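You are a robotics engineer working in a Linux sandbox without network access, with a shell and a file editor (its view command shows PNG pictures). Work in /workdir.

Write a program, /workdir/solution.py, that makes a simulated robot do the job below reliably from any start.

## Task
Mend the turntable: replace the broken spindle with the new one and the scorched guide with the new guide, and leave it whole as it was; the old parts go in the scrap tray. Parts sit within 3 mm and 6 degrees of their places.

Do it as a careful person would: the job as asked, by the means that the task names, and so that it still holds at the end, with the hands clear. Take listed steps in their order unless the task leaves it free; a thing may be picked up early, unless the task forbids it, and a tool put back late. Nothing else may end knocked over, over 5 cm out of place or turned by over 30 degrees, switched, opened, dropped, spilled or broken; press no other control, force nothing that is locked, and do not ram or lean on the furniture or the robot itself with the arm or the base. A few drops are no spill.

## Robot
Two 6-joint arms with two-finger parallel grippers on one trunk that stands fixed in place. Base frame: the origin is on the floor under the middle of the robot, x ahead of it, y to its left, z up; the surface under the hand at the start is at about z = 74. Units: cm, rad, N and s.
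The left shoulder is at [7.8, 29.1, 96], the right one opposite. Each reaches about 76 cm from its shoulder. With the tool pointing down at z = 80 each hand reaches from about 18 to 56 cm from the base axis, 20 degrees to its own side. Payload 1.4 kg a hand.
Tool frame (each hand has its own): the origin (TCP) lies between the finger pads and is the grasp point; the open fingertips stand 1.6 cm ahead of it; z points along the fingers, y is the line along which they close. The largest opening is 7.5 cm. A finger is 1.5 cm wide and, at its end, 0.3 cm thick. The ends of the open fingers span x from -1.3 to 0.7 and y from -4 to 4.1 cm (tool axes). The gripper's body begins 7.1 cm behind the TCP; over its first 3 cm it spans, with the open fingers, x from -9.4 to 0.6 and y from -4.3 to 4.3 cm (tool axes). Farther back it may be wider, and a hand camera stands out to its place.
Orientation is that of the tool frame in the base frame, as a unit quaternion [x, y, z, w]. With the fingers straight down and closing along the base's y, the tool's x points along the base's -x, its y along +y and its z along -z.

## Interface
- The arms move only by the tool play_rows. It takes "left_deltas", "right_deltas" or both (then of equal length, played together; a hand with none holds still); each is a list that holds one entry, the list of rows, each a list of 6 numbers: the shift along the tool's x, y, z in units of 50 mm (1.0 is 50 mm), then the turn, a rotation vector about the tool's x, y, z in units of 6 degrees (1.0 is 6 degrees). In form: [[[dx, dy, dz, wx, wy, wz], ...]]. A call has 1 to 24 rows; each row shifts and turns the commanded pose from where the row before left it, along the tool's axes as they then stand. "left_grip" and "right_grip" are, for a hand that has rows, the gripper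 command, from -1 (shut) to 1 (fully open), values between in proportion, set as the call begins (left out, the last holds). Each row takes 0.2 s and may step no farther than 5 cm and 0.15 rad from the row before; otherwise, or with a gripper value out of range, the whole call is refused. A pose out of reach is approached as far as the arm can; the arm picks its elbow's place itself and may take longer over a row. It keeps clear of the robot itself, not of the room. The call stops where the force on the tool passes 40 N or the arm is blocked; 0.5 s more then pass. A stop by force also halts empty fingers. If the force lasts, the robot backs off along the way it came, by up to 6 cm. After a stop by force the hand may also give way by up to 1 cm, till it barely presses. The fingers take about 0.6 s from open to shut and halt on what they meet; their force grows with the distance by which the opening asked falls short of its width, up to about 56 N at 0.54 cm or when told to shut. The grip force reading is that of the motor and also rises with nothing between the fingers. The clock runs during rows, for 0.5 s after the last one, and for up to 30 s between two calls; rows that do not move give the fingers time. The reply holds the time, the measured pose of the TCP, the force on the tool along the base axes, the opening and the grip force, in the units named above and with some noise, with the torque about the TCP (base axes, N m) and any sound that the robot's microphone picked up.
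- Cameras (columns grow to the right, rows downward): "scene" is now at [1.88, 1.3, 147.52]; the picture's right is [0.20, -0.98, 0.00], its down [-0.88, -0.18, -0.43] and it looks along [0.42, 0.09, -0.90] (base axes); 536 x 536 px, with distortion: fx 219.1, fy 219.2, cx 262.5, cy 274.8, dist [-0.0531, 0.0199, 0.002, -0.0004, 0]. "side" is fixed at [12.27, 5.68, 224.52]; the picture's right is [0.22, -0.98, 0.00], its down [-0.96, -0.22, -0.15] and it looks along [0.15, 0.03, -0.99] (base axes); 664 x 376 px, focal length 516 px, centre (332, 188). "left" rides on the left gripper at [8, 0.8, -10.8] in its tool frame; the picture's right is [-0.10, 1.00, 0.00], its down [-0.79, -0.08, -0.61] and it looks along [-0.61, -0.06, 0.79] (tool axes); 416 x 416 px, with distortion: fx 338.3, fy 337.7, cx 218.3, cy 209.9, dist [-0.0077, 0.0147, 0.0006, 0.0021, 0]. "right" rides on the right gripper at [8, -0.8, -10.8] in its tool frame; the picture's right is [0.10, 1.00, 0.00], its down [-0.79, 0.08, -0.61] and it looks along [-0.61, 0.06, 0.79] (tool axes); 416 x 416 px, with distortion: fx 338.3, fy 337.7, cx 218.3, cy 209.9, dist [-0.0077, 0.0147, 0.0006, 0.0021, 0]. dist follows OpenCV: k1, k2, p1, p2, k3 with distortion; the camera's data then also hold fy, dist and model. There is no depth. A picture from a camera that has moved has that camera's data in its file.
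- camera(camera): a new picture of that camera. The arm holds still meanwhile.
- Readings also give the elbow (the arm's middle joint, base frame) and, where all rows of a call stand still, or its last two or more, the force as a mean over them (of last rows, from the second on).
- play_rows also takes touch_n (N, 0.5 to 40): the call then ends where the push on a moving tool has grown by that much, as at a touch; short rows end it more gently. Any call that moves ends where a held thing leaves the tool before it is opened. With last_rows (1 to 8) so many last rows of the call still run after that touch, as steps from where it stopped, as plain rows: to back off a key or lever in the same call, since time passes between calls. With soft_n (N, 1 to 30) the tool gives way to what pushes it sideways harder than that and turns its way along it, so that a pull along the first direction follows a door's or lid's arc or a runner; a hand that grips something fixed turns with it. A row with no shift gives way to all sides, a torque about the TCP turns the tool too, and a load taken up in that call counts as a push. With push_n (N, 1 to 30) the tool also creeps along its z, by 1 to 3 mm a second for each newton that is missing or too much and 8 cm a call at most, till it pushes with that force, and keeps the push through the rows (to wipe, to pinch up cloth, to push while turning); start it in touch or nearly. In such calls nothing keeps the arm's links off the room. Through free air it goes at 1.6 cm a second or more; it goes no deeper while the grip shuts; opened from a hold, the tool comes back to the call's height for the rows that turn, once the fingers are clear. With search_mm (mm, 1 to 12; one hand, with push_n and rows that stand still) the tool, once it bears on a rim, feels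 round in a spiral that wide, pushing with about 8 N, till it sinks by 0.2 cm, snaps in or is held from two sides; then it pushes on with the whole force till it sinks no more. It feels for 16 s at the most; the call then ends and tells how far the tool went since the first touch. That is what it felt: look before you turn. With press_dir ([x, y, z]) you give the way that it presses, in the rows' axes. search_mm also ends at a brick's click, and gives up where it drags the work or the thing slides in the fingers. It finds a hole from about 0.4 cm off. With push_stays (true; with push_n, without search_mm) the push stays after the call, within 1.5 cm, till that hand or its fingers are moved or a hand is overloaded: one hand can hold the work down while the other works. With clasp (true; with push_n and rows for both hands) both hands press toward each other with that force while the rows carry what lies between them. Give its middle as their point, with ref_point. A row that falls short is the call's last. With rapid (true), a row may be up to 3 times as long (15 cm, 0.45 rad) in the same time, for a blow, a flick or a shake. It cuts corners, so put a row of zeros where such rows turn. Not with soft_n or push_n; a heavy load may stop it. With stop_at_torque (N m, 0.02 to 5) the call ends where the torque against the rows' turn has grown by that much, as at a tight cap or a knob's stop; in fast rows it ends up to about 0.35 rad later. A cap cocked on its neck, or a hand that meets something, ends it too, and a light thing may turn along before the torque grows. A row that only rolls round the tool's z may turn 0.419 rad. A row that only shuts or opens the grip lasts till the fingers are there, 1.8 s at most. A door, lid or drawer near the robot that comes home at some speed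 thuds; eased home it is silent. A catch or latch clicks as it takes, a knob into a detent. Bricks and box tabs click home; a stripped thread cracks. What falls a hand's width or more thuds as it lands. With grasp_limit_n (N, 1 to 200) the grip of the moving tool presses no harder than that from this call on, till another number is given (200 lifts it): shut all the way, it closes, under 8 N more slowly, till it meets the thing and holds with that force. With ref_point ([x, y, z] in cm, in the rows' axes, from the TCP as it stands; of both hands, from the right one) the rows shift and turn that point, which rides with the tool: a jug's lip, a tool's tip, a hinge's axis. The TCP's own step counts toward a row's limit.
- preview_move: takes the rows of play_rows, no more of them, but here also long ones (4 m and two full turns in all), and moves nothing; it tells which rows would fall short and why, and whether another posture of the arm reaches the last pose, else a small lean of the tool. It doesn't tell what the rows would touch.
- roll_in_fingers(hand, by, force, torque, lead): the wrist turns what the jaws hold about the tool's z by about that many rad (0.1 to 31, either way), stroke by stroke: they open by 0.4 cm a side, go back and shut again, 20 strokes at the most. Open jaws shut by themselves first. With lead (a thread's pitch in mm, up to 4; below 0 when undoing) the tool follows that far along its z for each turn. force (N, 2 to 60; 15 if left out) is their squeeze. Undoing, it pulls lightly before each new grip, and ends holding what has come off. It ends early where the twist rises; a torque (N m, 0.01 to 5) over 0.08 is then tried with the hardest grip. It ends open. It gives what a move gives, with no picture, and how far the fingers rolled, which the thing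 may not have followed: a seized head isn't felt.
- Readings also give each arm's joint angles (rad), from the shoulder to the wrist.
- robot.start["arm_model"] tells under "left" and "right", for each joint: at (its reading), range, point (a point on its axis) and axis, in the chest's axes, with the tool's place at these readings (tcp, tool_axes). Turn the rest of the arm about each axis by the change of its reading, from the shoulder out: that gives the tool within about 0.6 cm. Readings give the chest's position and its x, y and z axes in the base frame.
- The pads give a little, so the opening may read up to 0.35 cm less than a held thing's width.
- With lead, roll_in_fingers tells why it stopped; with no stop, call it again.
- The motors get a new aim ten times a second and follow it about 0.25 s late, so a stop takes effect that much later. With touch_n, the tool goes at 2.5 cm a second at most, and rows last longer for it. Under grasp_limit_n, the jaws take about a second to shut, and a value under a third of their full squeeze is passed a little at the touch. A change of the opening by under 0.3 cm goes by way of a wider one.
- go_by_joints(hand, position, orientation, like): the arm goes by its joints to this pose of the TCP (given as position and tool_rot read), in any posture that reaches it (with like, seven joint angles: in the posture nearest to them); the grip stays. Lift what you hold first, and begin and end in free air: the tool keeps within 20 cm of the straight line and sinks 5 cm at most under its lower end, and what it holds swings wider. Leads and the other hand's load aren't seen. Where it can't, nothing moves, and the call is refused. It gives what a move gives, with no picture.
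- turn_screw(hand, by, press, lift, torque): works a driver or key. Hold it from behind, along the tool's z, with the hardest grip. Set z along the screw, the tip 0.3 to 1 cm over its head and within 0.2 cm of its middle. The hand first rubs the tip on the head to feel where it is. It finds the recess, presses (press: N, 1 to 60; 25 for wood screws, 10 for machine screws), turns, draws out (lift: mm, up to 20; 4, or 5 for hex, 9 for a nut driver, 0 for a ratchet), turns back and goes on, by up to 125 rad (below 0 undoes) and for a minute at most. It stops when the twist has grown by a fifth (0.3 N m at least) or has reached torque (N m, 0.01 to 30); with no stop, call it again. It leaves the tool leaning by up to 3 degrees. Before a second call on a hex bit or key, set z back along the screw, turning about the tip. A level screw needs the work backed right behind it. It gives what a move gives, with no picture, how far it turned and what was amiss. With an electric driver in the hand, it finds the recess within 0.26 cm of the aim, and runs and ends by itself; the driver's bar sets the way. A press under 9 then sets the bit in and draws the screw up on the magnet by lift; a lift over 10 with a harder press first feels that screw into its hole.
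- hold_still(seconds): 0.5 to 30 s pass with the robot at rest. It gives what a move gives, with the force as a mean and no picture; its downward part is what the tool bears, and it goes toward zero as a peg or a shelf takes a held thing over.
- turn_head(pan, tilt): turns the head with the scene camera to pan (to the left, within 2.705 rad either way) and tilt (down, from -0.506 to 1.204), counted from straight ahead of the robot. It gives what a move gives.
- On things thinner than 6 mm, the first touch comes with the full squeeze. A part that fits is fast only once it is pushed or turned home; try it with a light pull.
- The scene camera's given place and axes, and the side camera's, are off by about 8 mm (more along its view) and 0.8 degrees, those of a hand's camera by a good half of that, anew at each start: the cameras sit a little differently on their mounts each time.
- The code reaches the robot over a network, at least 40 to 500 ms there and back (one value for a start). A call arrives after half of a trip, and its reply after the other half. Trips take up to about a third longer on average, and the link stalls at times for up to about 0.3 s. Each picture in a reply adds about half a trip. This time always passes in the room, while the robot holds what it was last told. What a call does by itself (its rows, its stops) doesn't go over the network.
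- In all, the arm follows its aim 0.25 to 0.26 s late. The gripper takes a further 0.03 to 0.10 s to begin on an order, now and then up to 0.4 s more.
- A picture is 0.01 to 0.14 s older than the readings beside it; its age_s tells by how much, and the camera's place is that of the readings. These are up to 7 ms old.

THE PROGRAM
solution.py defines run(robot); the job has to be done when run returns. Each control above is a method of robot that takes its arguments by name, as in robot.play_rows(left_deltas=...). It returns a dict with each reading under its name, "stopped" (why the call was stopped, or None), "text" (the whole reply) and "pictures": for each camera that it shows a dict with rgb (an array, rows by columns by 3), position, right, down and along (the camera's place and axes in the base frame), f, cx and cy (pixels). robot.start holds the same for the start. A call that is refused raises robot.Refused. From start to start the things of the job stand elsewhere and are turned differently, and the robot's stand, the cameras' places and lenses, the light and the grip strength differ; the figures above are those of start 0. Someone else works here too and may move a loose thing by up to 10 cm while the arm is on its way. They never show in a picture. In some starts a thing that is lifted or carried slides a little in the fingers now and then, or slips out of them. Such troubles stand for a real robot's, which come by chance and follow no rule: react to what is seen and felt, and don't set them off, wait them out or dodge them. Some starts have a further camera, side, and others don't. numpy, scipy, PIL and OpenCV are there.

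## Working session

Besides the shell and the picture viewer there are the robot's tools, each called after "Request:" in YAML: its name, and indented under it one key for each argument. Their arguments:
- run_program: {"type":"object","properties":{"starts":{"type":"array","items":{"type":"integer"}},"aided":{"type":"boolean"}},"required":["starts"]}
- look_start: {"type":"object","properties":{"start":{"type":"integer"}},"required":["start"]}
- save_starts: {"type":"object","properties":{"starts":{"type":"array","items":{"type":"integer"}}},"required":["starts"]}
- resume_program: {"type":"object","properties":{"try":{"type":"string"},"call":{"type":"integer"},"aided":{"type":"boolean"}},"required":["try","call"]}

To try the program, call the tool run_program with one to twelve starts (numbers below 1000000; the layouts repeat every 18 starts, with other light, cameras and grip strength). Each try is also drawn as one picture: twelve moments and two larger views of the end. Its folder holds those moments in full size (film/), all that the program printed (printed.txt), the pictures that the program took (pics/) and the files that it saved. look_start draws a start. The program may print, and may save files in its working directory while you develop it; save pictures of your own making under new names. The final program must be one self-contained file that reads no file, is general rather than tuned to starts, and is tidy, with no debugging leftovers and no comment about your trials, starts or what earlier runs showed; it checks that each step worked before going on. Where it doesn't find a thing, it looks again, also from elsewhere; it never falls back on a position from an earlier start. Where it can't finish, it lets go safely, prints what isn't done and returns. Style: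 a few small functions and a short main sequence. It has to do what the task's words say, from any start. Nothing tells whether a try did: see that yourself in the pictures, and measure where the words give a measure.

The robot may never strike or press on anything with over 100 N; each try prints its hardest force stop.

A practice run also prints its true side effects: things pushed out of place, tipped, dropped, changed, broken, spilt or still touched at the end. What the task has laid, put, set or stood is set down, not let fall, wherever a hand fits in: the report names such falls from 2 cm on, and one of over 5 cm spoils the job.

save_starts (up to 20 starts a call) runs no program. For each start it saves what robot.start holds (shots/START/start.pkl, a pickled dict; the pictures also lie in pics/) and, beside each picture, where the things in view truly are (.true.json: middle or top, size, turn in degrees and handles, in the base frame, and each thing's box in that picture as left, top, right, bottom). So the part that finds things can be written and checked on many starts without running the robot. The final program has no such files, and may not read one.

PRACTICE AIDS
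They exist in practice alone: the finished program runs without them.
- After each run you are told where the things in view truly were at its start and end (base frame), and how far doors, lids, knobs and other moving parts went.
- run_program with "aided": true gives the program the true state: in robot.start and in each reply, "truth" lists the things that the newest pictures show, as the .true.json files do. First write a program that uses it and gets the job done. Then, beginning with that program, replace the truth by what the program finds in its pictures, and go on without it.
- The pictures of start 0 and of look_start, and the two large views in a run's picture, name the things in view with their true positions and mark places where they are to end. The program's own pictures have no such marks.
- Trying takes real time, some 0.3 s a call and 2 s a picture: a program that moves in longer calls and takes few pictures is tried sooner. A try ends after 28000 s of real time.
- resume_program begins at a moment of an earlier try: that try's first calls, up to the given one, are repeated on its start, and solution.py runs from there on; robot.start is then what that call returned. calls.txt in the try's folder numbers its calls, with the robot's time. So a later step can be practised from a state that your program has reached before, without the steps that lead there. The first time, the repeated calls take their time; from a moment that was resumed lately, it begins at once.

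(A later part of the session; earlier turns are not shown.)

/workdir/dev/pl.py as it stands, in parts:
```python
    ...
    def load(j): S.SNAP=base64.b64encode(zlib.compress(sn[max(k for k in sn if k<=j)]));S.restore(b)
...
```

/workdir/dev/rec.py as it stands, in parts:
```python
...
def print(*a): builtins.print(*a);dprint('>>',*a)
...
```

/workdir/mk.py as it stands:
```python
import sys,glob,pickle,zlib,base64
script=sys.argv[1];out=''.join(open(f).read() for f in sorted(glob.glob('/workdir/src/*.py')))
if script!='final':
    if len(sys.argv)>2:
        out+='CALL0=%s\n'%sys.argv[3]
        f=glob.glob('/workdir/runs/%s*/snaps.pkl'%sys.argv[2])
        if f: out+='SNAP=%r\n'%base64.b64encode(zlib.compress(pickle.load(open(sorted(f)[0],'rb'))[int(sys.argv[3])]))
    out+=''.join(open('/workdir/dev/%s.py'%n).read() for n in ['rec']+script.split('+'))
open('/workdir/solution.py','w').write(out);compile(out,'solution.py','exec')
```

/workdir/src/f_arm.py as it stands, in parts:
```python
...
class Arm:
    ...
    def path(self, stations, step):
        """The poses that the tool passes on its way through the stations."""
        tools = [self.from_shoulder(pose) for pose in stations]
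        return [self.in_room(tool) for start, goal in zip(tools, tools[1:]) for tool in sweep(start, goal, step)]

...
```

Request:
resume_program:
  try: "075_start2013"
  call: 276
  aided: true

```text
start 2013: the program ran to its end; ended at 569 s after 2 calls; force stops 0; side effects: none; picture: runs/076_start2013/film.png
truly, at the start (base frame, cm): new guide middle [50.5, 33.9, 74.7], turned -65.0 degrees; glass platter middle [48.0, 3.0, 81.1], turned -90.0 degrees; new spindle middle [36.1, -31.6, 75.4], turned 5.0 degrees; scrap top [54.5, -29.0, 74.4], turned -90.0 degrees; drilled block middle [36.5, -22.0, 74.8], turned -90.0 degrees; third new guide wheel middle [42.6, 34.6, 74.7], turned to -0.0 degrees (shut 0.0, open 360.0); scrap tray middle [54.5, -29.0, 75.5], turned -90.0 degrees; second new guide wheel middle [55.2, 40.4, 74.7], turned to -0.0 degrees (shut 0.0, open 360.0)
truly, at the end (base frame, cm): new guide middle [48.0, 3.1, 79.2], turned -39.0 degrees; glass platter middle [55.0, 31.3, 75.2], turned -71.0 degrees; new spindle middle [48.0, 2.8, 79.0], turned -90.0 degrees; broken spindle middle [55.4, -28.6, 75.8], turned -89.0 degrees; scorched guide middle [55.1, -28.8, 75.1], turned -45.0 degrees; scrap top [54.5, -29.0, 74.4], turned -90.0 degrees; second new guide wheel middle [49.2, 11.0, 79.2], turned to -1.1 degrees (shut 0.0, open 360.0); third new guide wheel middle [40.6, 0.2, 79.2], turned to 0.3 degrees (shut 0.0, open 360.0); first new guide wheel middle [54.2, -1.9, 79.2], turned to 1.6 degrees (shut 0.0, open 360.0); drilled block middle [36.5, -22.0, 74.8], turned -90.0 degrees; second scorched guide wheel middle [57.2, -21.1, 75.1], turned to 5.1 degrees (shut 0.0, open 360.0); leaflet middle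 [78.1, 13.7, 87.3], turned -97.0 degrees; third scorched guide wheel middle [47.4, -30.9, 75.1], turned to -10.7 degrees (shut 0.0, open 360.0); scrap tray middle [54.5, -29.0, 75.5], turned -90.0 degrees
truly, parts that move: third new guide wheel turns from 0 (shut) to 360 (open) degrees: -0 at the start, -0 to 0.4 on the way, 0.3 at the end; second new guide wheel turns from 0 (shut) to 360 (open) degrees: -0 at the start, -1.1 to -0 on the way, -1.1 at the end; first new guide wheel turns from 0 (shut) to 360 (open) degrees: 1.6 at the start, 1.6 to 1.6 on the way, 1.6 at the end; second scorched guide wheel turns from 0 (shut) to 360 (open) degrees: 5.1 at the start, 5.1 to 5.1 on the way, 5.1 at the end; third scorched guide wheel turns from 0 (shut) to 360 (open) degrees: -10.7 at the start, -10.7 to -10.7 on the way, -10.7 at the end
stopped in row 12 (left hand): the held thing left the tool; the commanded pose is now the measured one None [41.62, 26.06, 88.69] 0.0 44.8
[([55.0, 31.3, 75.2], 0, [74.0, 76.3])]
[([55.0, 31.3, 75.2], 0, [74.0, 76.3])]
```

Request:
resume_program:
  try: "075_start2013"
  call: 277
  aided: true

```text
start 2013: the program ran to its end; ended at 571 s after 2 calls; force stops 0; side effects: none; picture: runs/077_start2013/film.png
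truly, at the start (base frame, cm): new guide middle [50.5, 33.9, 74.7], turned -65.0 degrees; glass platter middle [48.0, 3.0, 81.1], turned -90.0 degrees; new spindle middle [36.1, -31.6, 75.4], turned 5.0 degrees; scrap top [54.5, -29.0, 74.4], turned -90.0 degrees; drilled block middle [36.5, -22.0, 74.8], turned -90.0 degrees; third new guide wheel middle [42.6, 34.6, 74.7], turned to -0.0 degrees (shut 0.0, open 360.0); scrap tray middle [54.5, -29.0, 75.5], turned -90.0 degrees; second new guide wheel middle [55.2, 40.4, 74.7], turned to -0.0 degrees (shut 0.0, open 360.0)
truly, at the end (base frame, cm): new guide middle [48.0, 3.1, 79.2], turned -39.0 degrees; glass platter middle [55.0, 31.3, 75.2], turned -71.0 degrees; new spindle middle [48.0, 2.8, 79.0], turned -90.0 degrees; broken spindle middle [55.4, -28.6, 75.8], turned -89.0 degrees; scorched guide middle [55.1, -28.8, 75.1], turned -45.0 degrees; scrap top [54.5, -29.0, 74.4], turned -90.0 degrees; second new guide wheel middle [49.2, 11.0, 79.2], turned to -1.1 degrees (shut 0.0, open 360.0); third new guide wheel middle [40.6, 0.2, 79.2], turned to 0.3 degrees (shut 0.0, open 360.0); first new guide wheel middle [54.2, -1.9, 79.2], turned to 1.6 degrees (shut 0.0, open 360.0); drilled block middle [36.5, -22.0, 74.8], turned -90.0 degrees; second scorched guide wheel middle [57.2, -21.1, 75.1], turned to 5.1 degrees (shut 0.0, open 360.0); leaflet middle [78.1, 13.7, 87.3], turned -97.0 degrees; third scorched guide wheel middle [47.4, -30.9, 75.1], turned to -10.7 degrees (shut 0.0, open 360.0); scrap tray middle [54.5, -29.0, 75.5], turned -90.0 degrees
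truly, parts that move: third new guide wheel turns from 0 (shut) to 360 (open) degrees: -0 at the start, -0 to 0.3 on the way, 0.3 at the end; second new guide wheel turns from 0 (shut) to 360 (open) degrees: -0 at the start, -1.1 to -0 on the way, -1.1 at the end; first new guide wheel turns from 0 (shut) to 360 (open) degrees: 1.6 at the start, 1.6 to 1.6 on the way, 1.6 at the end; second scorched guide wheel turns from 0 (shut) to 360 (open) degrees: 5.1 at the start, 5.1 to 5.1 on the way, 5.1 at the end; third scorched guide wheel turns from 0 (shut) to 360 (open) degrees: -10.7 at the start, -10.7 to -10.7 on the way, -10.7 at the end
None None [41.46, 26.2, 88.57] 0.0 44.4
[([55.0, 31.3, 75.2], 0, [74.0, 76.3])]
[([55.0, 31.3, 75.2], 0, [74.0, 76.3])]
```

```bash
cd /workdir && cp dev/final_075.py solution.py
```

```text
(no output)
```

```bash
cd /workdir && python mk.py z0 && python - <<'E'
import json,glob,os
for f in sorted(glob.glob('/workdir/runs/075_start2020/pics/*.json')):
    n=os.path.basename(f)
    if 355<int(n[:3])<490:
        d=json.load(open(f));print(n,d['position'],d['along'])
E
```

```text
358_left.json [33.25, 43.85, 102.89] [0.561, 0.1876, -0.8063]
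362_right.json [27.51, -17.99, 110.06] [0.6604, 0.4459, -0.6042]
375_right.json [27.51, -18.07, 110.06] [0.661, 0.445, -0.6043]
383_right.json [27.51, -18.09, 110.06] [0.6612, 0.4448, -0.6041]
391_right.json [27.51, -18.1, 110.06] [0.6614, 0.4447, -0.604]
401_right.json [27.52, -18.12, 110.06] [0.6617, 0.4447, -0.6037]
403_right.json [27.52, -18.12, 110.06] [0.6617, 0.4447, -0.6036]
406_left.json [25.59, 12.68, 116.42] [0.464, -0.652, -0.5997]
408_right.json [27.52, -18.12, 110.07] [0.6618, 0.4447, -0.6035]
412_right.json [27.53, -18.13, 110.07] [0.6619, 0.4446, -0.6036]
414_right.json [27.53, -18.13, 110.07] [0.6619, 0.4446, -0.6035]
418_left.json [25.55, 12.64, 116.49] [0.4716, -0.6491, -0.5969]
420_right.json [27.53, -18.13, 110.07] [0.662, 0.4447, -0.6034]
424_right.json [27.53, -18.14, 110.07] [0.6621, 0.4447, -0.6033]
426_right.json [27.53, -18.14, 110.07] [0.6621, 0.4447, -0.6032]
429_left.json [36.29, 10.45, 105.79] [0.4677, -0.6911, -0.551]
432_right.json [31.47, -22.73, 109.94] [0.5203, 0.5901, -0.6173]
436_right.json [31.47, -22.73, 109.95] [0.5205, 0.5901, -0.6172]
438_right.json [31.47, -22.73, 109.95] [0.5205, 0.5901, -0.6172]
442_left.json [29.19, 9.48, 109.91] [0.6386, -0.5546, -0.5334]
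444_right.json [31.47, -22.73, 109.95] [0.5207, 0.5901, -0.617]
455_right.json [31.48, -22.74, 109.95] [0.5211, 0.5901, -0.6167]
461_right.json [31.48, -22.74, 109.96] [0.5213, 0.5901, -0.6165]
472_right.json [31.48, -22.74, 109.96] [0.5216, 0.5901, -0.6163]
480_right.json [31.48, -22.75, 109.96] [0.5218, 0.5901, -0.6161]
482_right.json [31.48, -22.75, 109.96] [0.5219, 0.5901, -0.616]
485_left.json [29.1, 9.72, 109.93] [0.638, -0.5554, -0.5333]
```

Request:
run_program:
  starts: [2020]
  aided: true

```text
start 2020: the program ran to its end; ended at 1250 s after 613 calls; force stops 0; side effects: none; picture: runs/078_start2020/film.png
truly, at the start (base frame, cm): new guide middle [52.1, 22.5, 74.7], turned -71.0 degrees; glass platter middle [48.0, -7.0, 81.1], turned -90.0 degrees; new spindle middle [31.6, -26.2, 75.4], turned -121.0 degrees; scrap top [54.5, -39.0, 74.4], turned -90.0 degrees; drilled block middle [36.5, -32.0, 74.8], turned -90.0 degrees; third new guide wheel middle [44.2, 24.1, 74.7], turned to -0.0 degrees (shut 0.0, open 360.0); first new guide wheel middle [54.6, 14.9, 74.7], turned to -0.0 degrees (shut 0.0, open 360.0); scrap tray middle [54.5, -39.0, 75.5], turned -90.0 degrees
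truly, at the end (base frame, cm): new guide middle [48.1, -6.9, 79.2], turned -41.0 degrees; glass platter middle [48.2, -6.9, 81.1], turned -90.0 degrees; new spindle middle [48.0, -7.2, 79.0], turned -91.0 degrees; broken spindle middle [55.5, -39.1, 75.8], turned -92.0 degrees; scorched guide middle [55.2, -38.9, 75.1], turned -46.0 degrees; scrap top [54.5, -39.0, 74.4], turned -90.0 degrees; drilled block middle [36.5, -32.0, 74.8], turned -90.0 degrees; third scorched guide wheel middle [47.4, -40.9, 75.1], turned to -16.3 degrees (shut 0.0, open 360.0); scrap tray middle [54.5, -39.0, 75.5], turned -90.0 degrees; second scorched guide wheel middle [57.4, -31.2, 75.1], turned to 12.8 degrees (shut 0.0, open 360.0); first scorched guide wheel middle [60.7, -44.7, 75.1], turned to -0.5 degrees (shut 0.0, open 360.0)
truly, parts that move: third new guide wheel turns from 0 (shut) to 360 (open) degrees: -0 at the start, -1.3 to 22.8 on the way, 22.8 at the end; first new guide wheel turns from 0 (shut) to 360 (open) degrees: -0 at the start, -2.2 to 0.7 on the way, -2.2 at the end; second new guide wheel turns from 0 (shut) to 360 (open) degrees: -0 at the start, -13.7 to -0 on the way, -13.7 at the end; third scorched guide wheel turns from 0 (shut) to 360 (open) degrees: 5.4 at the start, -16.3 to 5.4 on the way, -16.3 at the end; second scorched guide wheel turns from 0 (shut) to 360 (open) degrees: -7.3 at the start, -7.3 to 12.8 on the way, 12.8 at the end; first scorched guide wheel turns from 0 (shut) to 360 (open) degrees: -2.2 at the start, -2.2 to -0.5 on the way, -0.5 at the end
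glass platter: there is no way to it; trying again
glass platter: there is no way to it; trying again
```

```bash
cd /workdir && grep -n "=====\|>>" runs/078_start2020/dbg.txt | cut -c1-150; awk '/===== put_platter_back/{f=1} f' runs/078_start2020/dbg.txt | cut -c1-190 | sed -n 1,95p
```

```text
1:===== survey 0
26:===== set_platter_aside 39
49:===== find_old_guide 73
53:===== replace_spindle 76
110:===== replace_guide 150
182:===== put_platter_back 235
233:>> MISFIT [0.38 0.21] [[48.3, -7.2, 81.1], [48.2, -6.9, 79.2]]
356:>> MISFIT [0.34 0.22] [[48.3, -7.2, 81.1], [48.1, -7.2, 79.2]]
358:>> glass platter: there is no way to it; trying again
371:>> MISFIT [0.36 0.22] [[48.3, -7.2, 81.1], [48.1, -7.2, 79.2]]
457:>> MISFIT [0.31 0.03] [[48.3, -7.1, 81.1], [48.0, -7.0, 79.2]]
459:>> glass platter: there is no way to it; trying again
472:>> MISFIT [0.34 0.01] [[48.3, -7.1, 81.1], [48.0, -7.0, 79.2]]
523:>> MISFIT [0.21 0.18] [[48.2, -6.9, 81.1], [48.1, -6.9, 79.2]]
524:===== check_scrap 601
533:===== clear_hands 612
===== put_platter_back 235
#236 t460 r to [ 32. -42.  97.] err [ 0.06  0.12 -0.02] [-0.   0.   0.4] trim 4 Fz -0.9 w 1.89   
#237 t463 l to [40.7 46.1 91.7] err [-0.03 -0.18  0.14] [ 0.   0.3 -0.1] trim 3 Fz 0.5 w 1.89   
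   pic 239 l glass platter OK 0.97/72 chi 1 [43.36 48.33 76.2 ] yaw 10.6 tilt 0.2  TRUE [44.1, 48.4, 75.2] -80.0 0
#240 t469 r to [ 35.5 -12.8 101.3] err [0.07 0.09 0.2 ] [ 0.5 -0.2 -0.1] trim 5 Fz 0.1 w 1.89   
   pic 242 r base OK* 0.97/123 chi 1 [47.4  -7.17 79.03] yaw 0.2 tilt 0.1  
   pic 242 r new spindle OK 0.76/86 chi 0 [47.46 -7.16 80.62] yaw -90.3 tilt 0.8 rel [0.06 0.01 1.59] TRUE [48.0, -7.2, 79.0] -91.0 0
#244 t476 l to [30.4 54.4 79.8] err [0.05 0.19 0.12] [ 0.1 -0.1  0.2] trim 2 Fz -0.4 w 2.38   
#245 t478 l to [31.8 54.3 77.5] err [-0.15  0.1   0.02] [-0.2  0.   0.5] trim 2 Fz -0.4 w 2.38   
#246 t481 l to [32.7 54.1 76. ] err [ 0.07 -0.01  0.14] [-0.2 -0.2  0. ] trim 2 Fz -0.6 w 2.38   
#249 t485 l to [32.7 54.1 75.8] err [0.12 0.08 0.22] [ 0.3 -0.1 -0.1] trim 3 Fz 0.9 w 2.43   
#250 t487 l to [32.7 54.1 75.8] err [0.14 0.12 0.22] [ 0.4 -0.2 -0.2] trim 5 Fz 0.2 w 2.43   
#252 t492 l to [32.8 54.3 78.7] err [-0.1  -0.03 -0.13] [-0.5 -0.   0.6] trim 4 Fz -6.7 w 0.49   
#253 t495 l to [32.8 54.3 80.3] err [-0.11 -0.14 -0.1 ] [-0.1  0.1 -0.1] trim 4 Fz -6.7 w 0.49   
#255 t506 l to [38.1  0.6 86.4] err [-0.25  0.09 -0.07] [0.5 0.3 0.1] trim 5 Fz -6.2 w 0.49   
   pic 257 r new spindle NO 0.27/31 chi 2 [47.46 -7.16 80.62] yaw -90.3 tilt 0.8 rel [0.06 0.01 1.59] TRUE [48.0, -7.2, 79.0] -91.0 0
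   pic 257 r glass platter OK 0.92/56 chi 1 [47.12 -6.8  86.56] yaw 0.4 tilt 0.5 rel [-0.26  0.38  7.53] TRUE [47.7, -6.8, 85.2] -88.0 1
#258 t512 l to [38.2  0.3 82.8] err [ 0.46 -0.45  0.41] [-0.7 -1.2 -0.1] trim 4 Fz -5.5 w 0.49   
#259 t514 l to [38.2  0.3 82.7] err [-0.2   0.15 -0.24] [ 0.3  0.3 -0. ] trim 4 Fz -6.6 w 0.49   
#260 t515 l to [38.2  0.3 82.7] err [ 0.12 -0.16  0.12] [-0.2 -0.2 -0. ] trim 4 Fz -5.0 w 0.49   
#261 t517 l to [38.2  0.3 82.7] err [-0.28  0.22 -0.34] [ 0.4  0.4 -0. ] trim 4 Fz -6.6 w 0.49   
#262 t519 l to [38.2  0.3 82.7] err [ 0.04 -0.08  0.02] [ 0.  -0.1 -0.1] trim 4 Fz -6.4 w 0.49   
#263 t520 l to [38.2  0.3 82.7] err [-0.03 -0.04 -0.04] [ 0.   0.  -0.1] trim 5 Fz -5.9 w 0.49   
   pic 265 r new spindle OK 0.66/75 chi 8 [47.46 -7.16 80.63] yaw -90.3 tilt 0.8 rel [0.06 0.02 1.6 ] TRUE [48.0, -7.2, 79.0] -91.0 0
   pic 265 r glass platter OK 0.99/80 chi 3 [47.61 -7.4  83.13] yaw -0.1 tilt 1.4 rel [ 0.22 -0.23  4.1 ] TRUE [48.3, -7.3, 81.9] -89.0 2
#266 t524 l to [38.2  0.4 82.8] err [-0.15  0.11 -0.17] [ 0.2  0.2 -0. ] trim 5 Fz -5.5 w 0.49   
#267 t525 l to [38.2  0.3 82.8] err [ 0.24 -0.22  0.32] [-0.4 -0.4  0. ] trim 5 Fz -6.1 w 0.49   
#268 t527 l to [38.2  0.4 82.8] err [-0.09  0.09 -0.05] [0.1 0.1 0. ] trim 5 Fz -6.1 w 0.49   
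#269 t529 l to [38.2  0.4 82.8] err [-0.11  0.11 -0.14] [0.2 0.2 0. ] trim 5 Fz -5.9 w 0.46   
#270 t530 l to [38.2  0.4 82.6] err [ 0.03 -0.07  0.15] [-0.1 -0.2 -0. ] trim 5 Fz -6.5 w 0.46   
   pic 272 r new spindle OK 0.70/80 chi 1 [47.46 -7.15 80.62] yaw -90.3 tilt 0.9 rel [0.06 0.02 1.59] TRUE [48.0, -7.2, 79.0] -91.0 0
   pic 272 r glass platter OK 0.99/84 chi 3 [47.56 -7.41 83.26] yaw -0.3 tilt 1.9 rel [ 0.17 -0.24  4.23] TRUE [48.3, -7.2, 81.9] -89.0 2
#273 t534 l to [38.2  0.4 82.7] err [ 0.02 -0.08  0.04] [-0.1 -0.1 -0.1] trim 5 Fz -5.6 w 0.46   
#274 t535 l to [38.2  0.4 82.7] err [ 0.02 -0.08  0.04] [-0.1 -0.1 -0.1] trim 6 Fz -5.8 w 0.46   
#275 t537 l to [38.2  0.4 82.7] err [ 0.02 -0.08  0.04] [-0.1 -0.1 -0.1] trim 6 Fz -5.7 w 0.46   
#276 t538 l to [38.2  0.4 82.7] err [-0.01 -0.05  0.02] [ 0.   0.  -0.1] trim 5 Fz -6.5 w 0.46   
#277 t541 l to [38.   0.5 81.9] err [ 0.01 -0.06  0.18] [-0.2 -0.1 -0. ] trim 5 Fz -1.8 w 0.46 1.0  
#278 t544 l to [38.   0.5 82. ] err [-0.16 -0.06 -0.  ] [-0.   0.3 -0. ] trim 2 Fz 0.6 w 0.43 0  
#280 t549 l to [36.3  0.9 88.1] err [-0.04  0.05 -0.21] [ 0.3 -0.1  0. ] trim 2 Fz -0.6 w 2.43   
#281 t554 l to [32. 42. 97.] err [-0.05 -0.26 -0.03] [-0.1  0.  -0.3] trim 3 Fz -1.8 w 2.43   
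   pic 283 r new spindle OK 0.79/90 chi 1 [47.46 -7.15 80.62] yaw -90.3 tilt 0.9 rel [0.07 0.02 1.59] TRUE [48.0, -7.2, 79.0] -91.0 0
   pic 283 r glass platter OK 1.00/90 chi 1 [47.6  -7.39 82.34] yaw -0.4 tilt 0.7 rel [ 0.25 -0.24  3.31] TRUE [48.3, -7.2, 81.1] -89.0 0
   pic 285 r new spindle OK 0.78/90 chi 0 [47.43 -7.13 80.61] yaw -90.3 tilt 1.0 rel [0.07 0.02 1.59] TRUE [48.0, -7.2, 79.0] -91.0 0
   sight 285 new spindle 0.81/93 [0.27 0.13 1.3 ] yaw -90.7 tilt 1.2
   sight 285 glass platter 1.00/90 [ 0.23 -0.27  3.34] yaw -0.6 tilt 0.8
   sight 285 new guide 0.71/110 [0.19 0.13 0.4 ] yaw 81.1 tilt 0.7
#286 t563 l to [ 31.2   4.8 107.5] err [-0.03 -0.24 -0.13] [ 0.4 -0.1 -0.2] trim 4 Fz -0.6 w 2.43   
   pic 288 l new spindle OK 0.87/94 chi 4 [47.44 -7.12 80.61] yaw -90.3 tilt 1.0 rel [0.07 0.02 1.58] TRUE [48.0, -7.2, 79.0] -91.0 0
   sight 288 new spindle 0.87/94 [ 0.21 -0.09  1.39] yaw -90.7 tilt 1.2
   sight 288 glass platter 1.00/71 [ 0.33 -0.1   3.29] yaw -0.6 tilt 0.6
   sight 288 new guide 0.85/140 [0.31 0.1  0.29] yaw 81.5 tilt 0.6
>> MISFIT [0.38 0.21] [[48.3, -7.2, 81.1], [48.2, -6.9, 79.2]]
#289 t569 l to [32. 42. 97.] err [-0.02  0.03  0.03] [ 0.1 -0.3 -0.1] trim 3 Fz -1.7 w 2.43   
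   pic 291 r new spindle OK 0.84/97 chi 1 [47.44 -7.12 80.61] yaw -90.3 tilt 1.1 rel [0.07 0.02 1.58] TRUE [48.0, -7.2, 79.0] -91.0 0
   pic 291 r glass platter OK 1.00/90 chi 0 [47.58 -7.41 82.39] yaw -0.4 tilt 0.7 rel [ 0.22 -0.27  3.36] TRUE [48.3, -7.2, 81.1] -89.0 0
#292 t574 l to [36.4 37.2 99.3] err [-0.04 -0.03  0.2 ] [ 0.1 -0.5  0.2] trim 4 Fz -1.3 w 2.43   
#295 t578 l to [30.3 45.7 99.3] err [-0.12  0.09  0.13] [ 0.2 -0.3  0.1] trim 6 Fz 0.2 w 2.43   
#298 t583 r to [ 32. -42.  97.] err [ 0.   -0.03 -0.06] [-0.2  0.1  0.2] trim 3 Fz 0.0 w 1.89   
#300 t590 l to [36.   1.  86.1] err [-0.14 -0.08 -0.24] [ 0.2 -0.  -0.2] trim 6 Fz -1.6 w 2.43   
#301 t592 l to [37.4  0.6 83.8] err [ 0.06 -0.16  0.03] [-0.1 -0.3 -0.3] trim 5 Fz -0.5 w 2.43   
#302 t594 l to [38.3  0.3 82.3] err [ 0.2  -0.11  0.07] [-0.2 -0.3  0.1] trim 6 Fz 0.2 w 2.43   
#303 t596 l to [38.3  0.3 82.3] err [-0.02  0.09 -0.1 ] [0.3 0.3 0.1] trim 5 Fz -0.6 w 2.43   
#305 t602 l to [38.4  0.4 84.8] err [-0.01  0.25 -0.16] [0.5 0.4 0.5] trim 6 Fz -5.5 w 0.49   
#306 t605 l to [38.4  0.4 86.5] err [ 0.01  0.17 -0.03] [0.3 0.3 0.5] trim 7 Fz -5.6 w 0.49   
#308 t616 l to [32.8 53.9 80.3] err [0.12 0.05 0.24] [-0.  -0.9 -0.1] trim 4 Fz -5.6 w 0.49   
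#309 t619 l to [33.2 54.5 77.2] err [0.01 0.18 0.24] [ 0.5 -0.3  0.1] trim 5 Fz -4.7 w 0.49   
#310 t623 l to [32.7 53.9 75.9] err [0.11 0.09 0.22] [ 0.2 -0.4 -0. ] trim 5 Fz -1.0 w 0.49 1.0  
#311 t625 l to [32.8 54.  76.1] err [-0.04  0.07  0.02] [0.  0.  0.3] trim 5 Fz 0.6 w 0.46 0  
#313 t630 l to [31.  54.1 82.1] err [ 0.03 -0.    0.15] [-0.  -0.4 -0.2] trim 4 Fz -1.4 w 2.35   
#314 t634 l to [40.6 45.8 91.8] err [-0.17 -0.06  0.2 ] [-0.1  0.   0. ] trim 5 Fz -2.2 w 2.35   
   pic 316 l glass platter OK 0.96/72 chi 1 [43.22 48.27 76.29] yaw 9.7 tilt 0.1  TRUE [44.1, 48.3, 75.2] -78.0 0
#317 t638 l to [32. 42. 97.] err [-0.05 -0.12  0.27] [-0.1 -0.2  0. ] trim 7 Fz 0.0 w 2.35   
#318 t643 r to [45.  -7.6 89.5] err [0.2 0.2 0. ] [ 0.2  0.1 -0.2] trim 16 Fz 0.3 w 1.89   
   pic 320 r base OK* 0.87/85 chi 2 [47.36 -7.17 79.03] yaw 0.2 tilt 0.1  
   pic 320 r new spindle OK 0.85/96 chi 1 [47.44 -7.15 80.59] yaw -90.4 tilt 1.1 rel [0.08 0.02 1.57] TRUE [48.0, -7.2, 79.0] -91.0 0
   pic 320 r new spindle OK 0.86/97 chi 0 [47.45 -7.15 80.58] yaw -90.5 tilt 1.1 rel [0.08 0.02 1.56] TRUE [48.0, -7.2, 79.0] -91.0 0
   pic 322 r base OK* 0.88/85 chi 0 [47.36 -7.17 79.03] yaw 0.2 tilt 0.1  
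   pic 322 r new spindle OK 0.86/96 chi 1 [47.45 -7.15 80.57] yaw -90.5 tilt 1.1 rel [0.09 0.02 1.55] TRUE [48.0, -7.2, 79.0] -91.0 0
   pic 322 r new guide OK 0.91/117 chi 0 [47.39 -6.97 79.41] yaw 80.6 tilt 0.2 rel [0.03 0.2  0.38] TRUE [48.0, -6.8, 79.2] -39.0 0
#323 t651 r to [ 32. -42.  97.] err [-0.41 -0.04 -0.08] [-0.2  0.1 -0.1] trim 8 Fz -1.8 w 1.89   
#324 t654 l to [40.6 46.1 91.8] err [ 0.04 -0.1  -0.1 ] [-0.1  0.   0.1] trim 7 Fz -0.3 w 2.35   
   pic 326 l glass platter OK 0.96/71 chi 2 [43.3  48.24 76.29] yaw 12.7 tilt 0.2  TRUE [44.1, 48.3, 75.2] -78.0 0
#327 t658 l to [32. 42. 97.] err [-0.05  0.14  0.16] [-0.1 -0.   0.4] trim 7 Fz 0.0 w 2.35   
#328 t663 r to [41.2 -9.5 95.1] err [0.1  0.01 0.09] [ 0.3 -0.1 -0.2] trim 9 Fz -2.1 w 1.89   
   pic 330 r base OK* 0.93/114 chi 0 [47.36 -7.16 79.03] yaw 0.2 tilt 0.1  
   pic 330 r new spindle OK 0.86/96 chi 0 [47.45 -7.14 80.57] yaw -90.5 tilt 1.1 rel [0.09 0.02 1.54] TRUE [48.0, -7.2, 79.0] -91.0 0
   pic 330 r new guide OK 0.95/143 chi 0 [47.39 -6.96 79.4 ] yaw 80.6 tilt 0.3 rel [0.03 0.2  0.37] TRUE [48.0, -6.8, 79.2] -39.0 0
#331 t670 r to [ 41.3 -21.4 103.2] err [-0.08  0.09 -0.02] [-0.2  0.2 -0.2] trim 9 Fz 0.5 w 1.89   
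   pic 333 r base OK* 0.93/112 chi 0 [47.36 -7.17 79.03] yaw 0.2 tilt 0.1  
   pic 333 r new spindle OK 0.76/78 chi 2 [47.44 -7.15 80.58] yaw -90.5 tilt 1.1 rel [0.08 0.02 1.55] TRUE [48.0, -7.2, 79.0] -91.0 0
#336 t682 l to [42.4 -1.5 85.3] err [ 0.05  0.03 -0.29] [0.4 0.  0.1] trim 4 Fz -0.5 w 1.86   
   pic 338 l new guide OK 1.00/53 chi 3 [47.4  -6.95 79.4 ] yaw 80.6 tilt 0.2 rel [0.03 0.21 0.37] TRUE [48.0, -6.8, 79.2] -39.0 0
#339 t686 l to [42.  -1.9 82.6] err [ 0.19  0.14 -0.12] [ 0.2 -0.1  0.2] trim 4 Fz -0.3 w 1.86   
#340 t688 l to [42.  -1.9 82.6] err [ 0.09  0.11 -0.12] [ 0.3 -0.   0.1] trim 5 Fz -0.4 w 1.86   
   pic 342 l new guide OK 1.00/48 chi 2 [47.39 -6.96 79.41] yaw 80.6 tilt 0.2 rel [0.03 0.21 0.38] TRUE [48.0, -6.8, 79.2] -39.0 0
```

```bash
cd /workdir && sed -n 325,400p runs/078_start2020/dbg.txt | grep -v "new spindle\|sight" | cut -c1-170; cat dev/rp.py dev/mock.py | head -60
```

```text
#391 t787 l to [32.5 53.6 76.1] err [-0.03  0.02  0.16] [-0.  -0.1 -0. ] trim 8 Fz -0.2 w 2.4   
#394 t791 l to [32.5 53.6 75.9] err [0.1  0.21 0.21] [ 0.6 -0.3 -0.1] trim 10 Fz 0.6 w 2.4   
#395 t793 l to [32.5 53.6 75.9] err [0.05 0.12 0.17] [ 0.2 -0.2  0. ] trim 11 Fz 0.5 w 2.4   
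#398 t802 l to [32.5 53.6 76.1] err [ 0.04 -0.07  0.03] [-0.3 -0.2  0. ] trim 11 Fz -1.3 w 2.38   
#400 t807 l to [32.5 53.6 78.6] err [-0.12 -0.17 -0.19] [-0.5  0.2  0. ] trim 10 Fz -6.2 w 0.57   
#401 t809 l to [32.5 53.6 80.3] err [-0.11 -0.13 -0.13] [-0.4  0.2  0. ] trim 9 Fz -6.5 w 0.57   
#403 t821 l to [37.9  0.4 86.3] err [ 0.07  0.24 -0.19] [0.5 0.4 0.7] trim 8 Fz -6.3 w 0.57   
   pic 405 r glass platter OK 0.89/50 chi 0 [47.57 -6.66 86.27] yaw 1.0 tilt 0.6 rel [0.24 0.51 7.25] TRUE [48.2, -6.7, 85.0] -89.0 0
#406 t826 l to [38.   0.2 82.7] err [ 0.59 -0.3   0.34] [-0.6 -1.2  0. ] trim 7 Fz -5.8 w 0.57   
#407 t828 l to [38.   0.2 82.6] err [ 0.02  0.07 -0.13] [0.2 0.2 0. ] trim 7 Fz -5.9 w 0.57   
   pic 409 r glass platter OK 1.00/88 chi 0 [47.53 -7.32 82.95] yaw -0.2 tilt 1.2 rel [ 0.19 -0.16  3.93] TRUE [48.2, -7.2, 81.7] -90.0 2
#410 t832 l to [38.   0.3 82.7] err [-0.03  0.04 -0.26] [0.2 0.2 0. ] trim 7 Fz -5.8 w 0.57   
   pic 412 r glass platter OK 1.00/85 chi 0 [47.45 -7.3  82.86] yaw -0.3 tilt 1.1 rel [ 0.11 -0.14  3.84] TRUE [48.2, -7.1, 81.6] -90.0 2
#413 t836 l to [37.9  0.4 81.9] err [ 0.02 -0.05  0.14] [-0.2 -0.1 -0. ] trim 7 Fz -0.8 w 0.57 1.0  
#414 t839 l to [37.9  0.4 82. ] err [-0.17  0.03 -0.18] [0.  0.6 0. ] trim 8 Fz 1.3 w 0.51 0  
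#416 t844 l to [36.1  0.9 87.9] err [ 0.07  0.08 -0.29] [ 0.6  0.3 -0. ] trim 5 Fz 0.4 w 2.4   
#417 t849 l to [32. 42. 97.] err [ 0.07 -0.14  0.18] [ 0.2 -0.3 -0. ] trim 6 Fz -1.1 w 2.4   
   pic 419 r glass platter OK 1.00/89 chi 1 [47.61 -7.35 82.29] yaw -0.3 tilt 0.7 rel [ 0.3  -0.21  3.27] TRUE [48.3, -7.2, 81.1] -90.0 0
#422 t858 l to [ 31.2   4.8 107.5] err [ 0.06 -0.22  0.07] [ 0.2  0.1 -0.1] trim 13 Fz -0.2 w 2.4   
>> MISFIT [0.34 0.22] [[48.3, -7.2, 81.1], [48.1, -7.2, 79.2]]
>> glass platter: there is no way to it; trying again
#428 t868 l to [32. 42. 97.] err [-0.17  0.01 -0.21] [0.1 0.3 0. ] trim 9 Fz -1.2 w 2.4   
   pic 430 r glass platter OK 1.00/88 chi 0 [47.54 -7.37 82.37] yaw -0.3 tilt 0.7 rel [ 0.22 -0.23  3.36] TRUE [48.3, -7.2, 81.1] -90.0 0
#433 t877 l to [ 31.2   4.8 107.5] err [-0.01 -0.08 -0.11] [0.2 0.3 0.2] trim 11 Fz 0.1 w 2.4   
>> MISFIT [0.36 0.22] [[48.3, -7.2, 81.1], [48.1, -7.2, 79.2]]
#436 t884 l to [32. 42. 97.] err [-0.33 -0.02 -0.03] [ 0.1  0.  -0.1] trim 7 Fz -1.1 w 2.4   
   pic 438 r glass platter OK 1.00/88 chi 0 [47.51 -7.39 82.42] yaw -0.3 tilt 0.7 rel [ 0.18 -0.25  3.41] TRUE [48.3, -7.2, 81.1] -90.0 0
#439 t888 l to [36.4 37.2 99.2] err [-0.    0.09  0.06] [ 0.1 -0.3  0.1] trim 6 Fz -0.3 w 2.4   
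#442 t892 l to [30.3 45.7 99.2] err [-0.13 -0.09 -0.08] [0.1 0.1 0. ] trim 5 Fz -1.5 w 2.4   
#445 t898 r to [ 32. -42.  97.] err [ 0.   -0.12  0.02] [-0.3 -0.1  0.1] trim 5 Fz -0.1 w 1.89   
#447 t904 l to [36.   1.1 86.1] err [ 0.02 -0.1  -0.18] [-0.1  0.  -0.2] trim 3 Fz -0.4 w 2.4   
#448 t906 l to [37.3  0.6 83.8] err [ 0.04 -0.34  0.14] [-0.2 -0.5 -0.5] trim 3 Fz -0.1 w 2.4   
#449 t908 l to [37.3  0.6 83.8] err [ 0.03  0.03 -0.02] [ 0.3 -0.  -0.1] trim 4 Fz 1.0 w 2.4   
#450 t910 l to [38.2  0.3 82.3] err [ 0.12 -0.02  0.01] [0.1 0.  0. ] trim 5 Fz 0.8 w 2.4   
#453 t915 l to [38.2  0.3 82.1] err [ 0.13 -0.03  0.14] [-0.2 -0.3  0.2] trim 5 Fz 0.5 w 2.43   
#454 t917 l to [38.2  0.3 82.1] err [0.02 0.07 0.05] [0.  0.  0.2] trim 5 Fz 0.5 w 2.43   
#456 t923 l to [38.2  0.4 84.9] err [-0.17  0.14 -0.21] [0.4 0.7 0.6] trim 10 Fz -4.2 w 0.49   
#457 t925 l to [38.2  0.4 86.6] err [-0.12  0.07 -0.13] [ 0.4  0.5 -0. ] trim 13 Fz -5.5 w 0.49   
#460 t938 l to [31.7 54.9 80.4] err [-0.05  0.1   0.15] [ 0.3 -0.9 -0.2] trim 9 Fz -6.4 w 0.49   
#461 t941 l to [32.1 55.5 77.3] err [-0.09  0.01  0.18] [ 0.1 -0.   0.7] trim 7 Fz -5.9 w 0.49   
#462 t945 l to [31.5 54.8 76. ] err [0.05 0.08 0.14] [ 0.3 -0.2  0. ] trim 7 Fz -1.0 w 0.49 1.0  
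#463 t947 l to [31.6 54.9 76.1] err [-0.01  0.07  0.05] [ 0.  -0.1  0.2] trim 5 Fz 1.0 w 0.46 0  
#465 t952 l to [29.8 55.  82.2] err [-0.02 -0.2   0.03] [ 0.  -0.2 -0.3] trim 4 Fz -1.1 w 2.35   
#466 t956 l to [39.5 46.6 91.8] err [-0.04 -0.05  0.14] [-0.1 -0.2 -0.1] trim 4 Fz -2.5 w 2.35   
   pic 468 l glass platter OK 0.93/70 chi 1 [42.24 49.39 76.3 ] yaw 10.4 tilt 0.1  TRUE [43.2, 49.4, 75.2] -78.0 0
#469 t960 l to [32. 42. 97.] err [0.01 0.06 0.1 ] [-0.   0.1  0.3] trim 4 Fz -1.7 w 2.35   
#470 t965 r to [44.9 -7.6 89.5] err [ 0.09  0.07 -0.09] [ 0.2  0.1 -0. ] trim 7 Fz -0.8 w 1.89   
   pic 472 r base OK* 0.87/87 chi 1 [47.33 -7.16 79.01] yaw 0.2 tilt 0.1  
   pic 474 r base OK* 0.87/87 chi 0 [47.33 -7.16 79.01] yaw 0.2 tilt 0.1  
   pic 474 r new guide OK 0.92/120 chi 0 [47.29 -7.09 79.39] yaw 79.7 tilt 0.2 rel [-0.04  0.07  0.38] TRUE [48.0, -6.9, 79.2] -40.0 0
from u import *
import os
os.chdir('/workdir/v');S=core();exec(open('/workdir/dev/rec.py').read(),S.__dict__);S.dprint=print
S.Arm.play=lambda *a,**k:True
class Stub:
    def __init__(s,L): s.L=L;s.start=L[0][2];s.log=L[:1]
    def camera(s,camera): return s.last
    def snap(s): pass
def replay(run,cls=None):
    L=runlog(run);r=Stub(L);r.obs=L[0][2].get('obs');b=(cls or S.Finder)(r)
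    def it():
        for i,(n,k,o) in enumerate(L):
            r.last=o;r.log=L[:i+1]
            if n=='play_rows':
                b.left.note(o);b.right.note(o)
            if n=='camera' and k['camera'] in ('left','right'):
                a=getattr(b,k['camera']);yield i,a,b.look(a)
    return b,it()
def at(run,i):
    """bench as it was at the last snapshot before picture i, and that picture"""
    import base64,zlib
    import gc;S.BENCH.clear();S.DBG["obs"].clear();gc.collect();L=runlog(run);r=Stub(L);b=S.Finder(r);sn=pickle.load(open(sorted(glob.glob(f'/workdir/runs/{run}*'))[0]+'/snaps.pkl','rb'));j=max(k for k in sn if k<i)
    S.SNAP=base64.b64encode(zlib.compress(sn[j]));S.restore(b)
    for n,k,o in L[j:i]:
        if n=='play_rows': b.left.note(o);b.right.note(o)
    r.last=L[i][2];r.log=L[:i+1];a=getattr(b,L[i][1]['camera']);return b,a,b.look(a)
def good(p,pose,shape,free,k=3,half=110):
    """crop with found (green) / missing (magenta) edge samples; pose in the camera frame"""
    E=shape(inv(pose)[:3,3]);px,nr=p.trace(pose,E);d,seen,found=S.match_edges(p,E,px,nr,2,free);g=found&(abs(d)<1.2)
    im=draw(p,[(pose,E.points[g],(0,200,0)),(pose,E.points[seen&~g],(255,0,255))],k);c=np.clip(px[seen].mean(0),half,416-half)
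    return im[int((c[1]-half)*k):int((c[1]+half)*k),int((c[0]-half)*k):int((c[0]+half)*k)]
def snap(run,j,cls=None):
    import base64,zlib
    S.BENCH.clear();L=runlog(run);r=Stub(L);b=(cls or S.Job)(r);sn=pickle.load(open(sorted(glob.glob(f'/workdir/runs/{run}*'))[0]+'/snaps.pkl','rb'));j=max(k for k in sn if k<=j)
    S.SNAP=base64.b64encode(zlib.compress(sn[j]));S.restore(b);return b
def why(b,a,P,pose,g):
    tool=pose@g.tool;h=b.arm_balls(a,tool,S.hand_balls(g.opening));h[:,3]+=np.minimum(.1*np.linalg.norm(h[:,:3]-tool[:3,3],axis=1),1.3)-.35;p,r=h[:,:3],h[:,3]
    o={'table':(p[:,2]-74-r).min(),'robot':np.where(r<5,S.distances(S.ROBOT_SOLIDS,p)-r,9).min()}
    for t in b.things:
        if t.known and t is not P: o[t.name]=(S.distances(t.solids,S.apply(inv(t.pose),p))-r).min() if t.solids else S.clearance(h,S.placed(t.pose,t.balls))
    return min(o.values()),{k:round(float(v),2) for k,v in o.items() if v<.3}
def grasps(b,P,a,n=8):
    R=sorted([(why(b,a,P,P.pose,g),i,a.room(P.pose@g.tool)) for i,g in enumerate(P.grasps) if a.room(P.pose@g.tool)>0],key=lambda r:-r[0][0])
    for w,i,r in R[:n]: print(' ',a.side,i,'room %.2f'%r,'dir',(P.pose@P.grasps[i].tool)[:3,2].round(2),w[1])
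def frozen(run,ids):
    out=[]
    for i in ids:
        b,a,p=at(run,i)
        class C: pass
        c=C();c.pose=p.camera.pose;p.camera=c;out.append(p)
    return out
import os;os.environ['OMP_NUM_THREADS']=os.environ['OPENBLAS_NUM_THREADS']='1'
from u import *
import sys,time,traceback
S=core();rad=np.radians;OUT=[]
S.print=lambda *a:OUT.append('   >> '+' '.join(map(str,a)))
S.FRICTION=S.PLAY=np.zeros(6);S.STIFFNESS=S.STIFFNESS*1e3
class Robot:
    Refused=KeyError
    def __init__(s,st):
```

```bash
cd /workdir && cat src/i_find.py
```

```text
# ---------------------------------------------------------------- finding things

SEARCH = ((0, 0), (0, -16), (0, 16), (14, 0), (-10, 0), (10, -30), (10, 30))
SURFACES = (TABLE_Z, TABLE_Z + 0.8, TABLE_Z + 5.1)
LOOSE = spread(0.6, 5)
VIEWS = ((1.0, 68, 0), (1.0, 60, 50), (1.0, 60, -50), (1.5, 75, 0), (1.2, 50, 100), (1.2, 50, -100))
Match = namedtuple("Match", "fit pose doubt shape free usual")


def merit(match):
    return match.fit.count * match.fit.share * (0.8 if match.doubt is LOOSE else 1)


def is_sure(match):
    return match.usual and match.fit.share > 0.85 and match.fit.count > 55


def take(picture, thing, match):
    """Puts the thing where the match shows it, at the height of the surface that it was sought on."""
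    found = picture.camera.pose @ match.fit.pose
    pose = turn("z", yaw(found @ inv(match.pose))) @ match.pose
    thing.put(shift((found - pose)[:2, 3], 0) @ pose, match.doubt)
    return observe(picture, thing, match.shape, match.free)


class Finder(Bench):
    """Knows the things of the job and finds them with the hands' cameras."""

    def __init__(self, robot):
        super().__init__(robot)
        self.base, self.tray = self.add(Base, "base"), self.add(Tray, "scrap tray")
        self.block, self.platter = self.add(Block, "drilled block"), self.add(Platter, "glass platter")
        self.old_spindle, self.new_spindle = self.add(BrokenSpindle, "broken spindle"), self.add(Spindle, "new spindle")
        self.old_guide, self.new_guide = self.add(ScorchedGuide, "scorched guide"), self.add(Guide, "new guide")
        self.parts = [thing for thing in self.things if isinstance(thing, Part)]
        self.guess = Thing(self.belief, "guess")

    def see(self, picture, thing):
        """Whether the picture shows the thing about where it is believed to be."""
        covered = thing is self.base and self.base.covered
        free = picture.free if covered else self.unhidden(picture, thing, thing.point[2] + 0.4)
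        return thing.known and any(observe(picture, thing, shape, free) for shape in thing.shapes())

    def see_hub(self, picture):
        """Ties the picture to the base, and to the new spindle on it, which also shows through the platter."""
        base, spindle = self.base, self.new_spindle
        marks = [base, spindle] if not spindle.holder and norm(spindle.point - base.point) < 2 else [base]
        return any([self.see(picture, mark) for mark in marks])

    def is_possible(self, picture, part, seen_pose, surface):
        """A part has its colour, does not sink into the surface and is not the other part of its kind."""
        pose = picture.camera.pose @ seen_pose
        twins = [other for other in self.parts if other.known and other is not part and other.balls is part.balls]
        return (part.has_its_colour(picture, pose) and pose[2, 3] - part.height(pose) > surface - 0.8
                and all(norm(twin.point - pose[:3, 3]) > 3 for twin in twins))

    def matches(self, picture, thing, centre, reach, stance, surface):
        """For each of its shapes, where the picture best shows the thing resting on the surface, if it does."""
        centre = np.r_[centre[:2], surface + stance[0][2, 3]]
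        free = self.unhidden(picture, thing, centre[2] + 0.4)
        rests = [up(surface) @ rest for rest in stance]
        if thing not in self.parts:
            doubts = [spread([1.5, 1.5, 0.05], [0.1, 0.1, 4])]
        elif surface == TABLE_Z and stance is thing.rests:
            doubts = [spread([0.6, 0.6, 0.15], [1.5, 1.5, 5]), LOOSE]
        else:
            doubts = [LOOSE]

        def match(pose, doubt):
            self.guess.put(pose, doubt)
            return Match(measure(picture, self.guess, shape, free)[0], pose, doubt, shape, free, stance is thing.rests)

        for shape in thing.shapes():
            poses = likely_poses(picture, free, shape, rests, centre, reach, thing.cell)
            best = max(starmap(match, product(poses, doubts)), key=merit)
            fit = best.fit
            if (fit.share > thing.share + 0.05 and fit.count > 0.3 * len(shape(inv(fit.pose)[:3, 3]).points)
                    and (thing not in self.parts or self.is_possible(picture, thing, fit.pose, surface))):
                yield best

    def spot(self, picture, thing, centre, reach, ways):
        """Takes the best match for the thing near the centre, for any of these stances and surfaces; or None."""
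        doubtful = []
        for match in chain.from_iterable(self.matches(picture, thing, centre, reach, *way) for way in ways):
            if is_sure(match) and take(picture, thing, match):
                return match
            doubtful.append(match)
        return next((match for match in sorted(doubtful, key=merit)[::-1] if take(picture, thing, match)), None)

    def sighting(self, picture, part):
        """The pose of a level part as this picture alone shows it, or None."""
        self.guess.put(part.pose, spread(0.4, [0.5, 0.5, 4]))
        fit, _ = measure(picture, self.guess, part.shape, self.unhidden(picture, part, part.point[2] + 0.4))
        return picture.camera.pose @ fit.pose if fit.share > part.share - 0.1 and fit.count > 45 else None

    def views(self, arm, point, distance):
        """Pictures of a point from one side after another."""
        ready = bool(faces(arm, point, distance))
        if ready:
            yield self.look(arm)
        for farther, elevation, azimuth in VIEWS[ready:]:
            if self.face(arm, point, distance * farther, elevation, azimuth):
                yield self.look(arm)

    def confirm(self, arm, part):
        """Whether further views bear out a match and show how the part is turned."""
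        hits, oriented = 0, False
        for count, picture in enumerate(self.views(arm, part.point, part.distance)):
            if self.see(picture, part):
                hits, oriented = hits + 1, part.orient(picture) or oriented
            elif count > 2 * hits:
                return False
            if oriented and hits > 1:
                return True
        return False

    def identify(self, picture, thing, centre):
        """Whether the picture shows the thing, where it was or else on the table, the tray or the base."""
        known, pose = thing.known, thing.pose
        if thing not in self.parts:
            return self.see(picture, thing) or self.spot(picture, thing, centre, 18, [(thing.rests, TABLE_Z)])
        if norm(centre - self.base.point) < 12:
            self.see_hub(picture)
        if self.see(picture, thing) and thing.orient(picture):
            return True
        match = self.spot(picture, thing, centre, 18, product(thing.stances(), SURFACES if known else SURFACES[:1]))
        if match and (is_sure(match) and thing.orient(picture) or self.confirm(picture.camera.holder, thing)):
            return True
        thing.put(pose, LOOSE)
        thing.known = known
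        return False

    def find(self, thing, point=None, arm=None, patience=len(SEARCH)):
        """Looks for a thing round the point or where it was last, then farther off."""
        point = thing.point if point is None else point
        for count, (x, y) in enumerate(SEARCH[:patience]):
            place = point + [x, y, 0]
            looker = arm or (self.left if place[1] > self.base.point[1] + 3 else self.right)
            self.park(self.other(looker))
            distance = thing.distance + 12 * (count > 0 or not thing.known) * (thing.distance < 35)
            pictures = islice(self.views(looker, place, distance), 2 if count else 6)
            if any(self.identify(picture, thing, place) for picture in pictures):
                return True
            arm = None
        return False

    def require(self, thing, *where):
        if not self.find(thing, *where):
            raise GiveUp(f"the {thing.name} is not to be seen")

    def calibrate(self, arm):
        """Views of the base from several sides show how far the arm's readings are off."""
        self.park(self.other(arm))
        shown = filter(lambda picture: self.see(picture, self.base), self.views(arm, self.base.point, 40))
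        if len(list(islice(shown, 3))) < 2:
            raise GiveUp(f"the {arm.side} camera does not show the base")

    def survey(self):
        """Finds all that stands on the table; the old parts are taken to be in their places."""
        for arm in (self.left, self.right):
            self.look(arm)
        self.require(self.base, np.array([40, 0, TABLE_Z + 5]), self.left)
        self.platter.put(self.base.pose @ PLATTER_SEAT, spread(0.3, 1))
        self.calibrate(self.right)
        self.require(self.tray, apply(self.base.pose, [0, -30, -3]))
        self.find(self.block, apply(self.base.pose, [-12, -26, -3]), patience=1)
        self.require(self.new_spindle, apply(self.base.pose, [-14, -27, -3]))
        self.calibrate(self.left)
        self.require(self.new_guide, apply(self.base.pose, [0, 30, -4]))
        self.base.covered = False
        self.base.loosen(spread([0.15, 0.15, 0.03], [0, 0, 0.2]))
        seats = {self.platter: PLATTER_SEAT, self.old_guide: GUIDE_SEAT, self.old_spindle: SPINDLE_SEAT}
        for part, seat in seats.items():
            part.put(self.base.pose @ seat, spread([0.5, 0.5, 0.1], [0.5, 0.5, 2]))

    def free_place(self, arm, part, middle, wish, spare=1.8):
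        """Looks round the middle for the place nearest to the wish where the table is bare and the part has room."""
        grid = level_grid(np.r_[middle[:2], TABLE_Z], 36, 1.0)
        own = norm((grid - part.point)[..., :2], axis=2) < part.radius + 1
        beside = np.array([distances(self.base.solids, apply(inv(self.base.pose), row)) > 0.5 for row in grid])
        bare, room, wood = np.zeros(own.shape, np.uint8), np.zeros(own.shape), None
        for x, y in ((0, 0), (-8, 12), (10, 12), (16, -4), (-10, -4), (2, 20)):
            if (room > spare).sum() <= 10 and self.face(arm, middle + [x, y * arm.outward, 0], 48, 60):
                picture = self.look(arm)
                pixels = picture.locate(grid)
                seen = sample(self.unhidden(picture, part, TABLE_Z), pixels) > 0.99
                red, green, blue = cv2.split(np.log(sample(picture.channels[ANY], pixels) + 0.05))
                tint = np.dstack([red - blue, red - green, green / 3])
                wood = np.median(tint[seen & (norm(grid - middle, axis=2) < 15)], 0) if wood is None else wood
                bare[seen & beside & (own | (norm(tint - wood, axis=2) < 0.2))] = 1
                room = cv2.distanceTransform(np.pad(bare, 1), cv2.DIST_L2, 5)[1:-1, 1:-1] - part.radius
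        if room.max() <= 0:
            raise GiveUp(f"there is no room on the table for the {part.name}")
        places = grid[room >= min(spare, room.max())]
        return places[norm(places[:, :2] - wish[:2], axis=1).argmin()]
```

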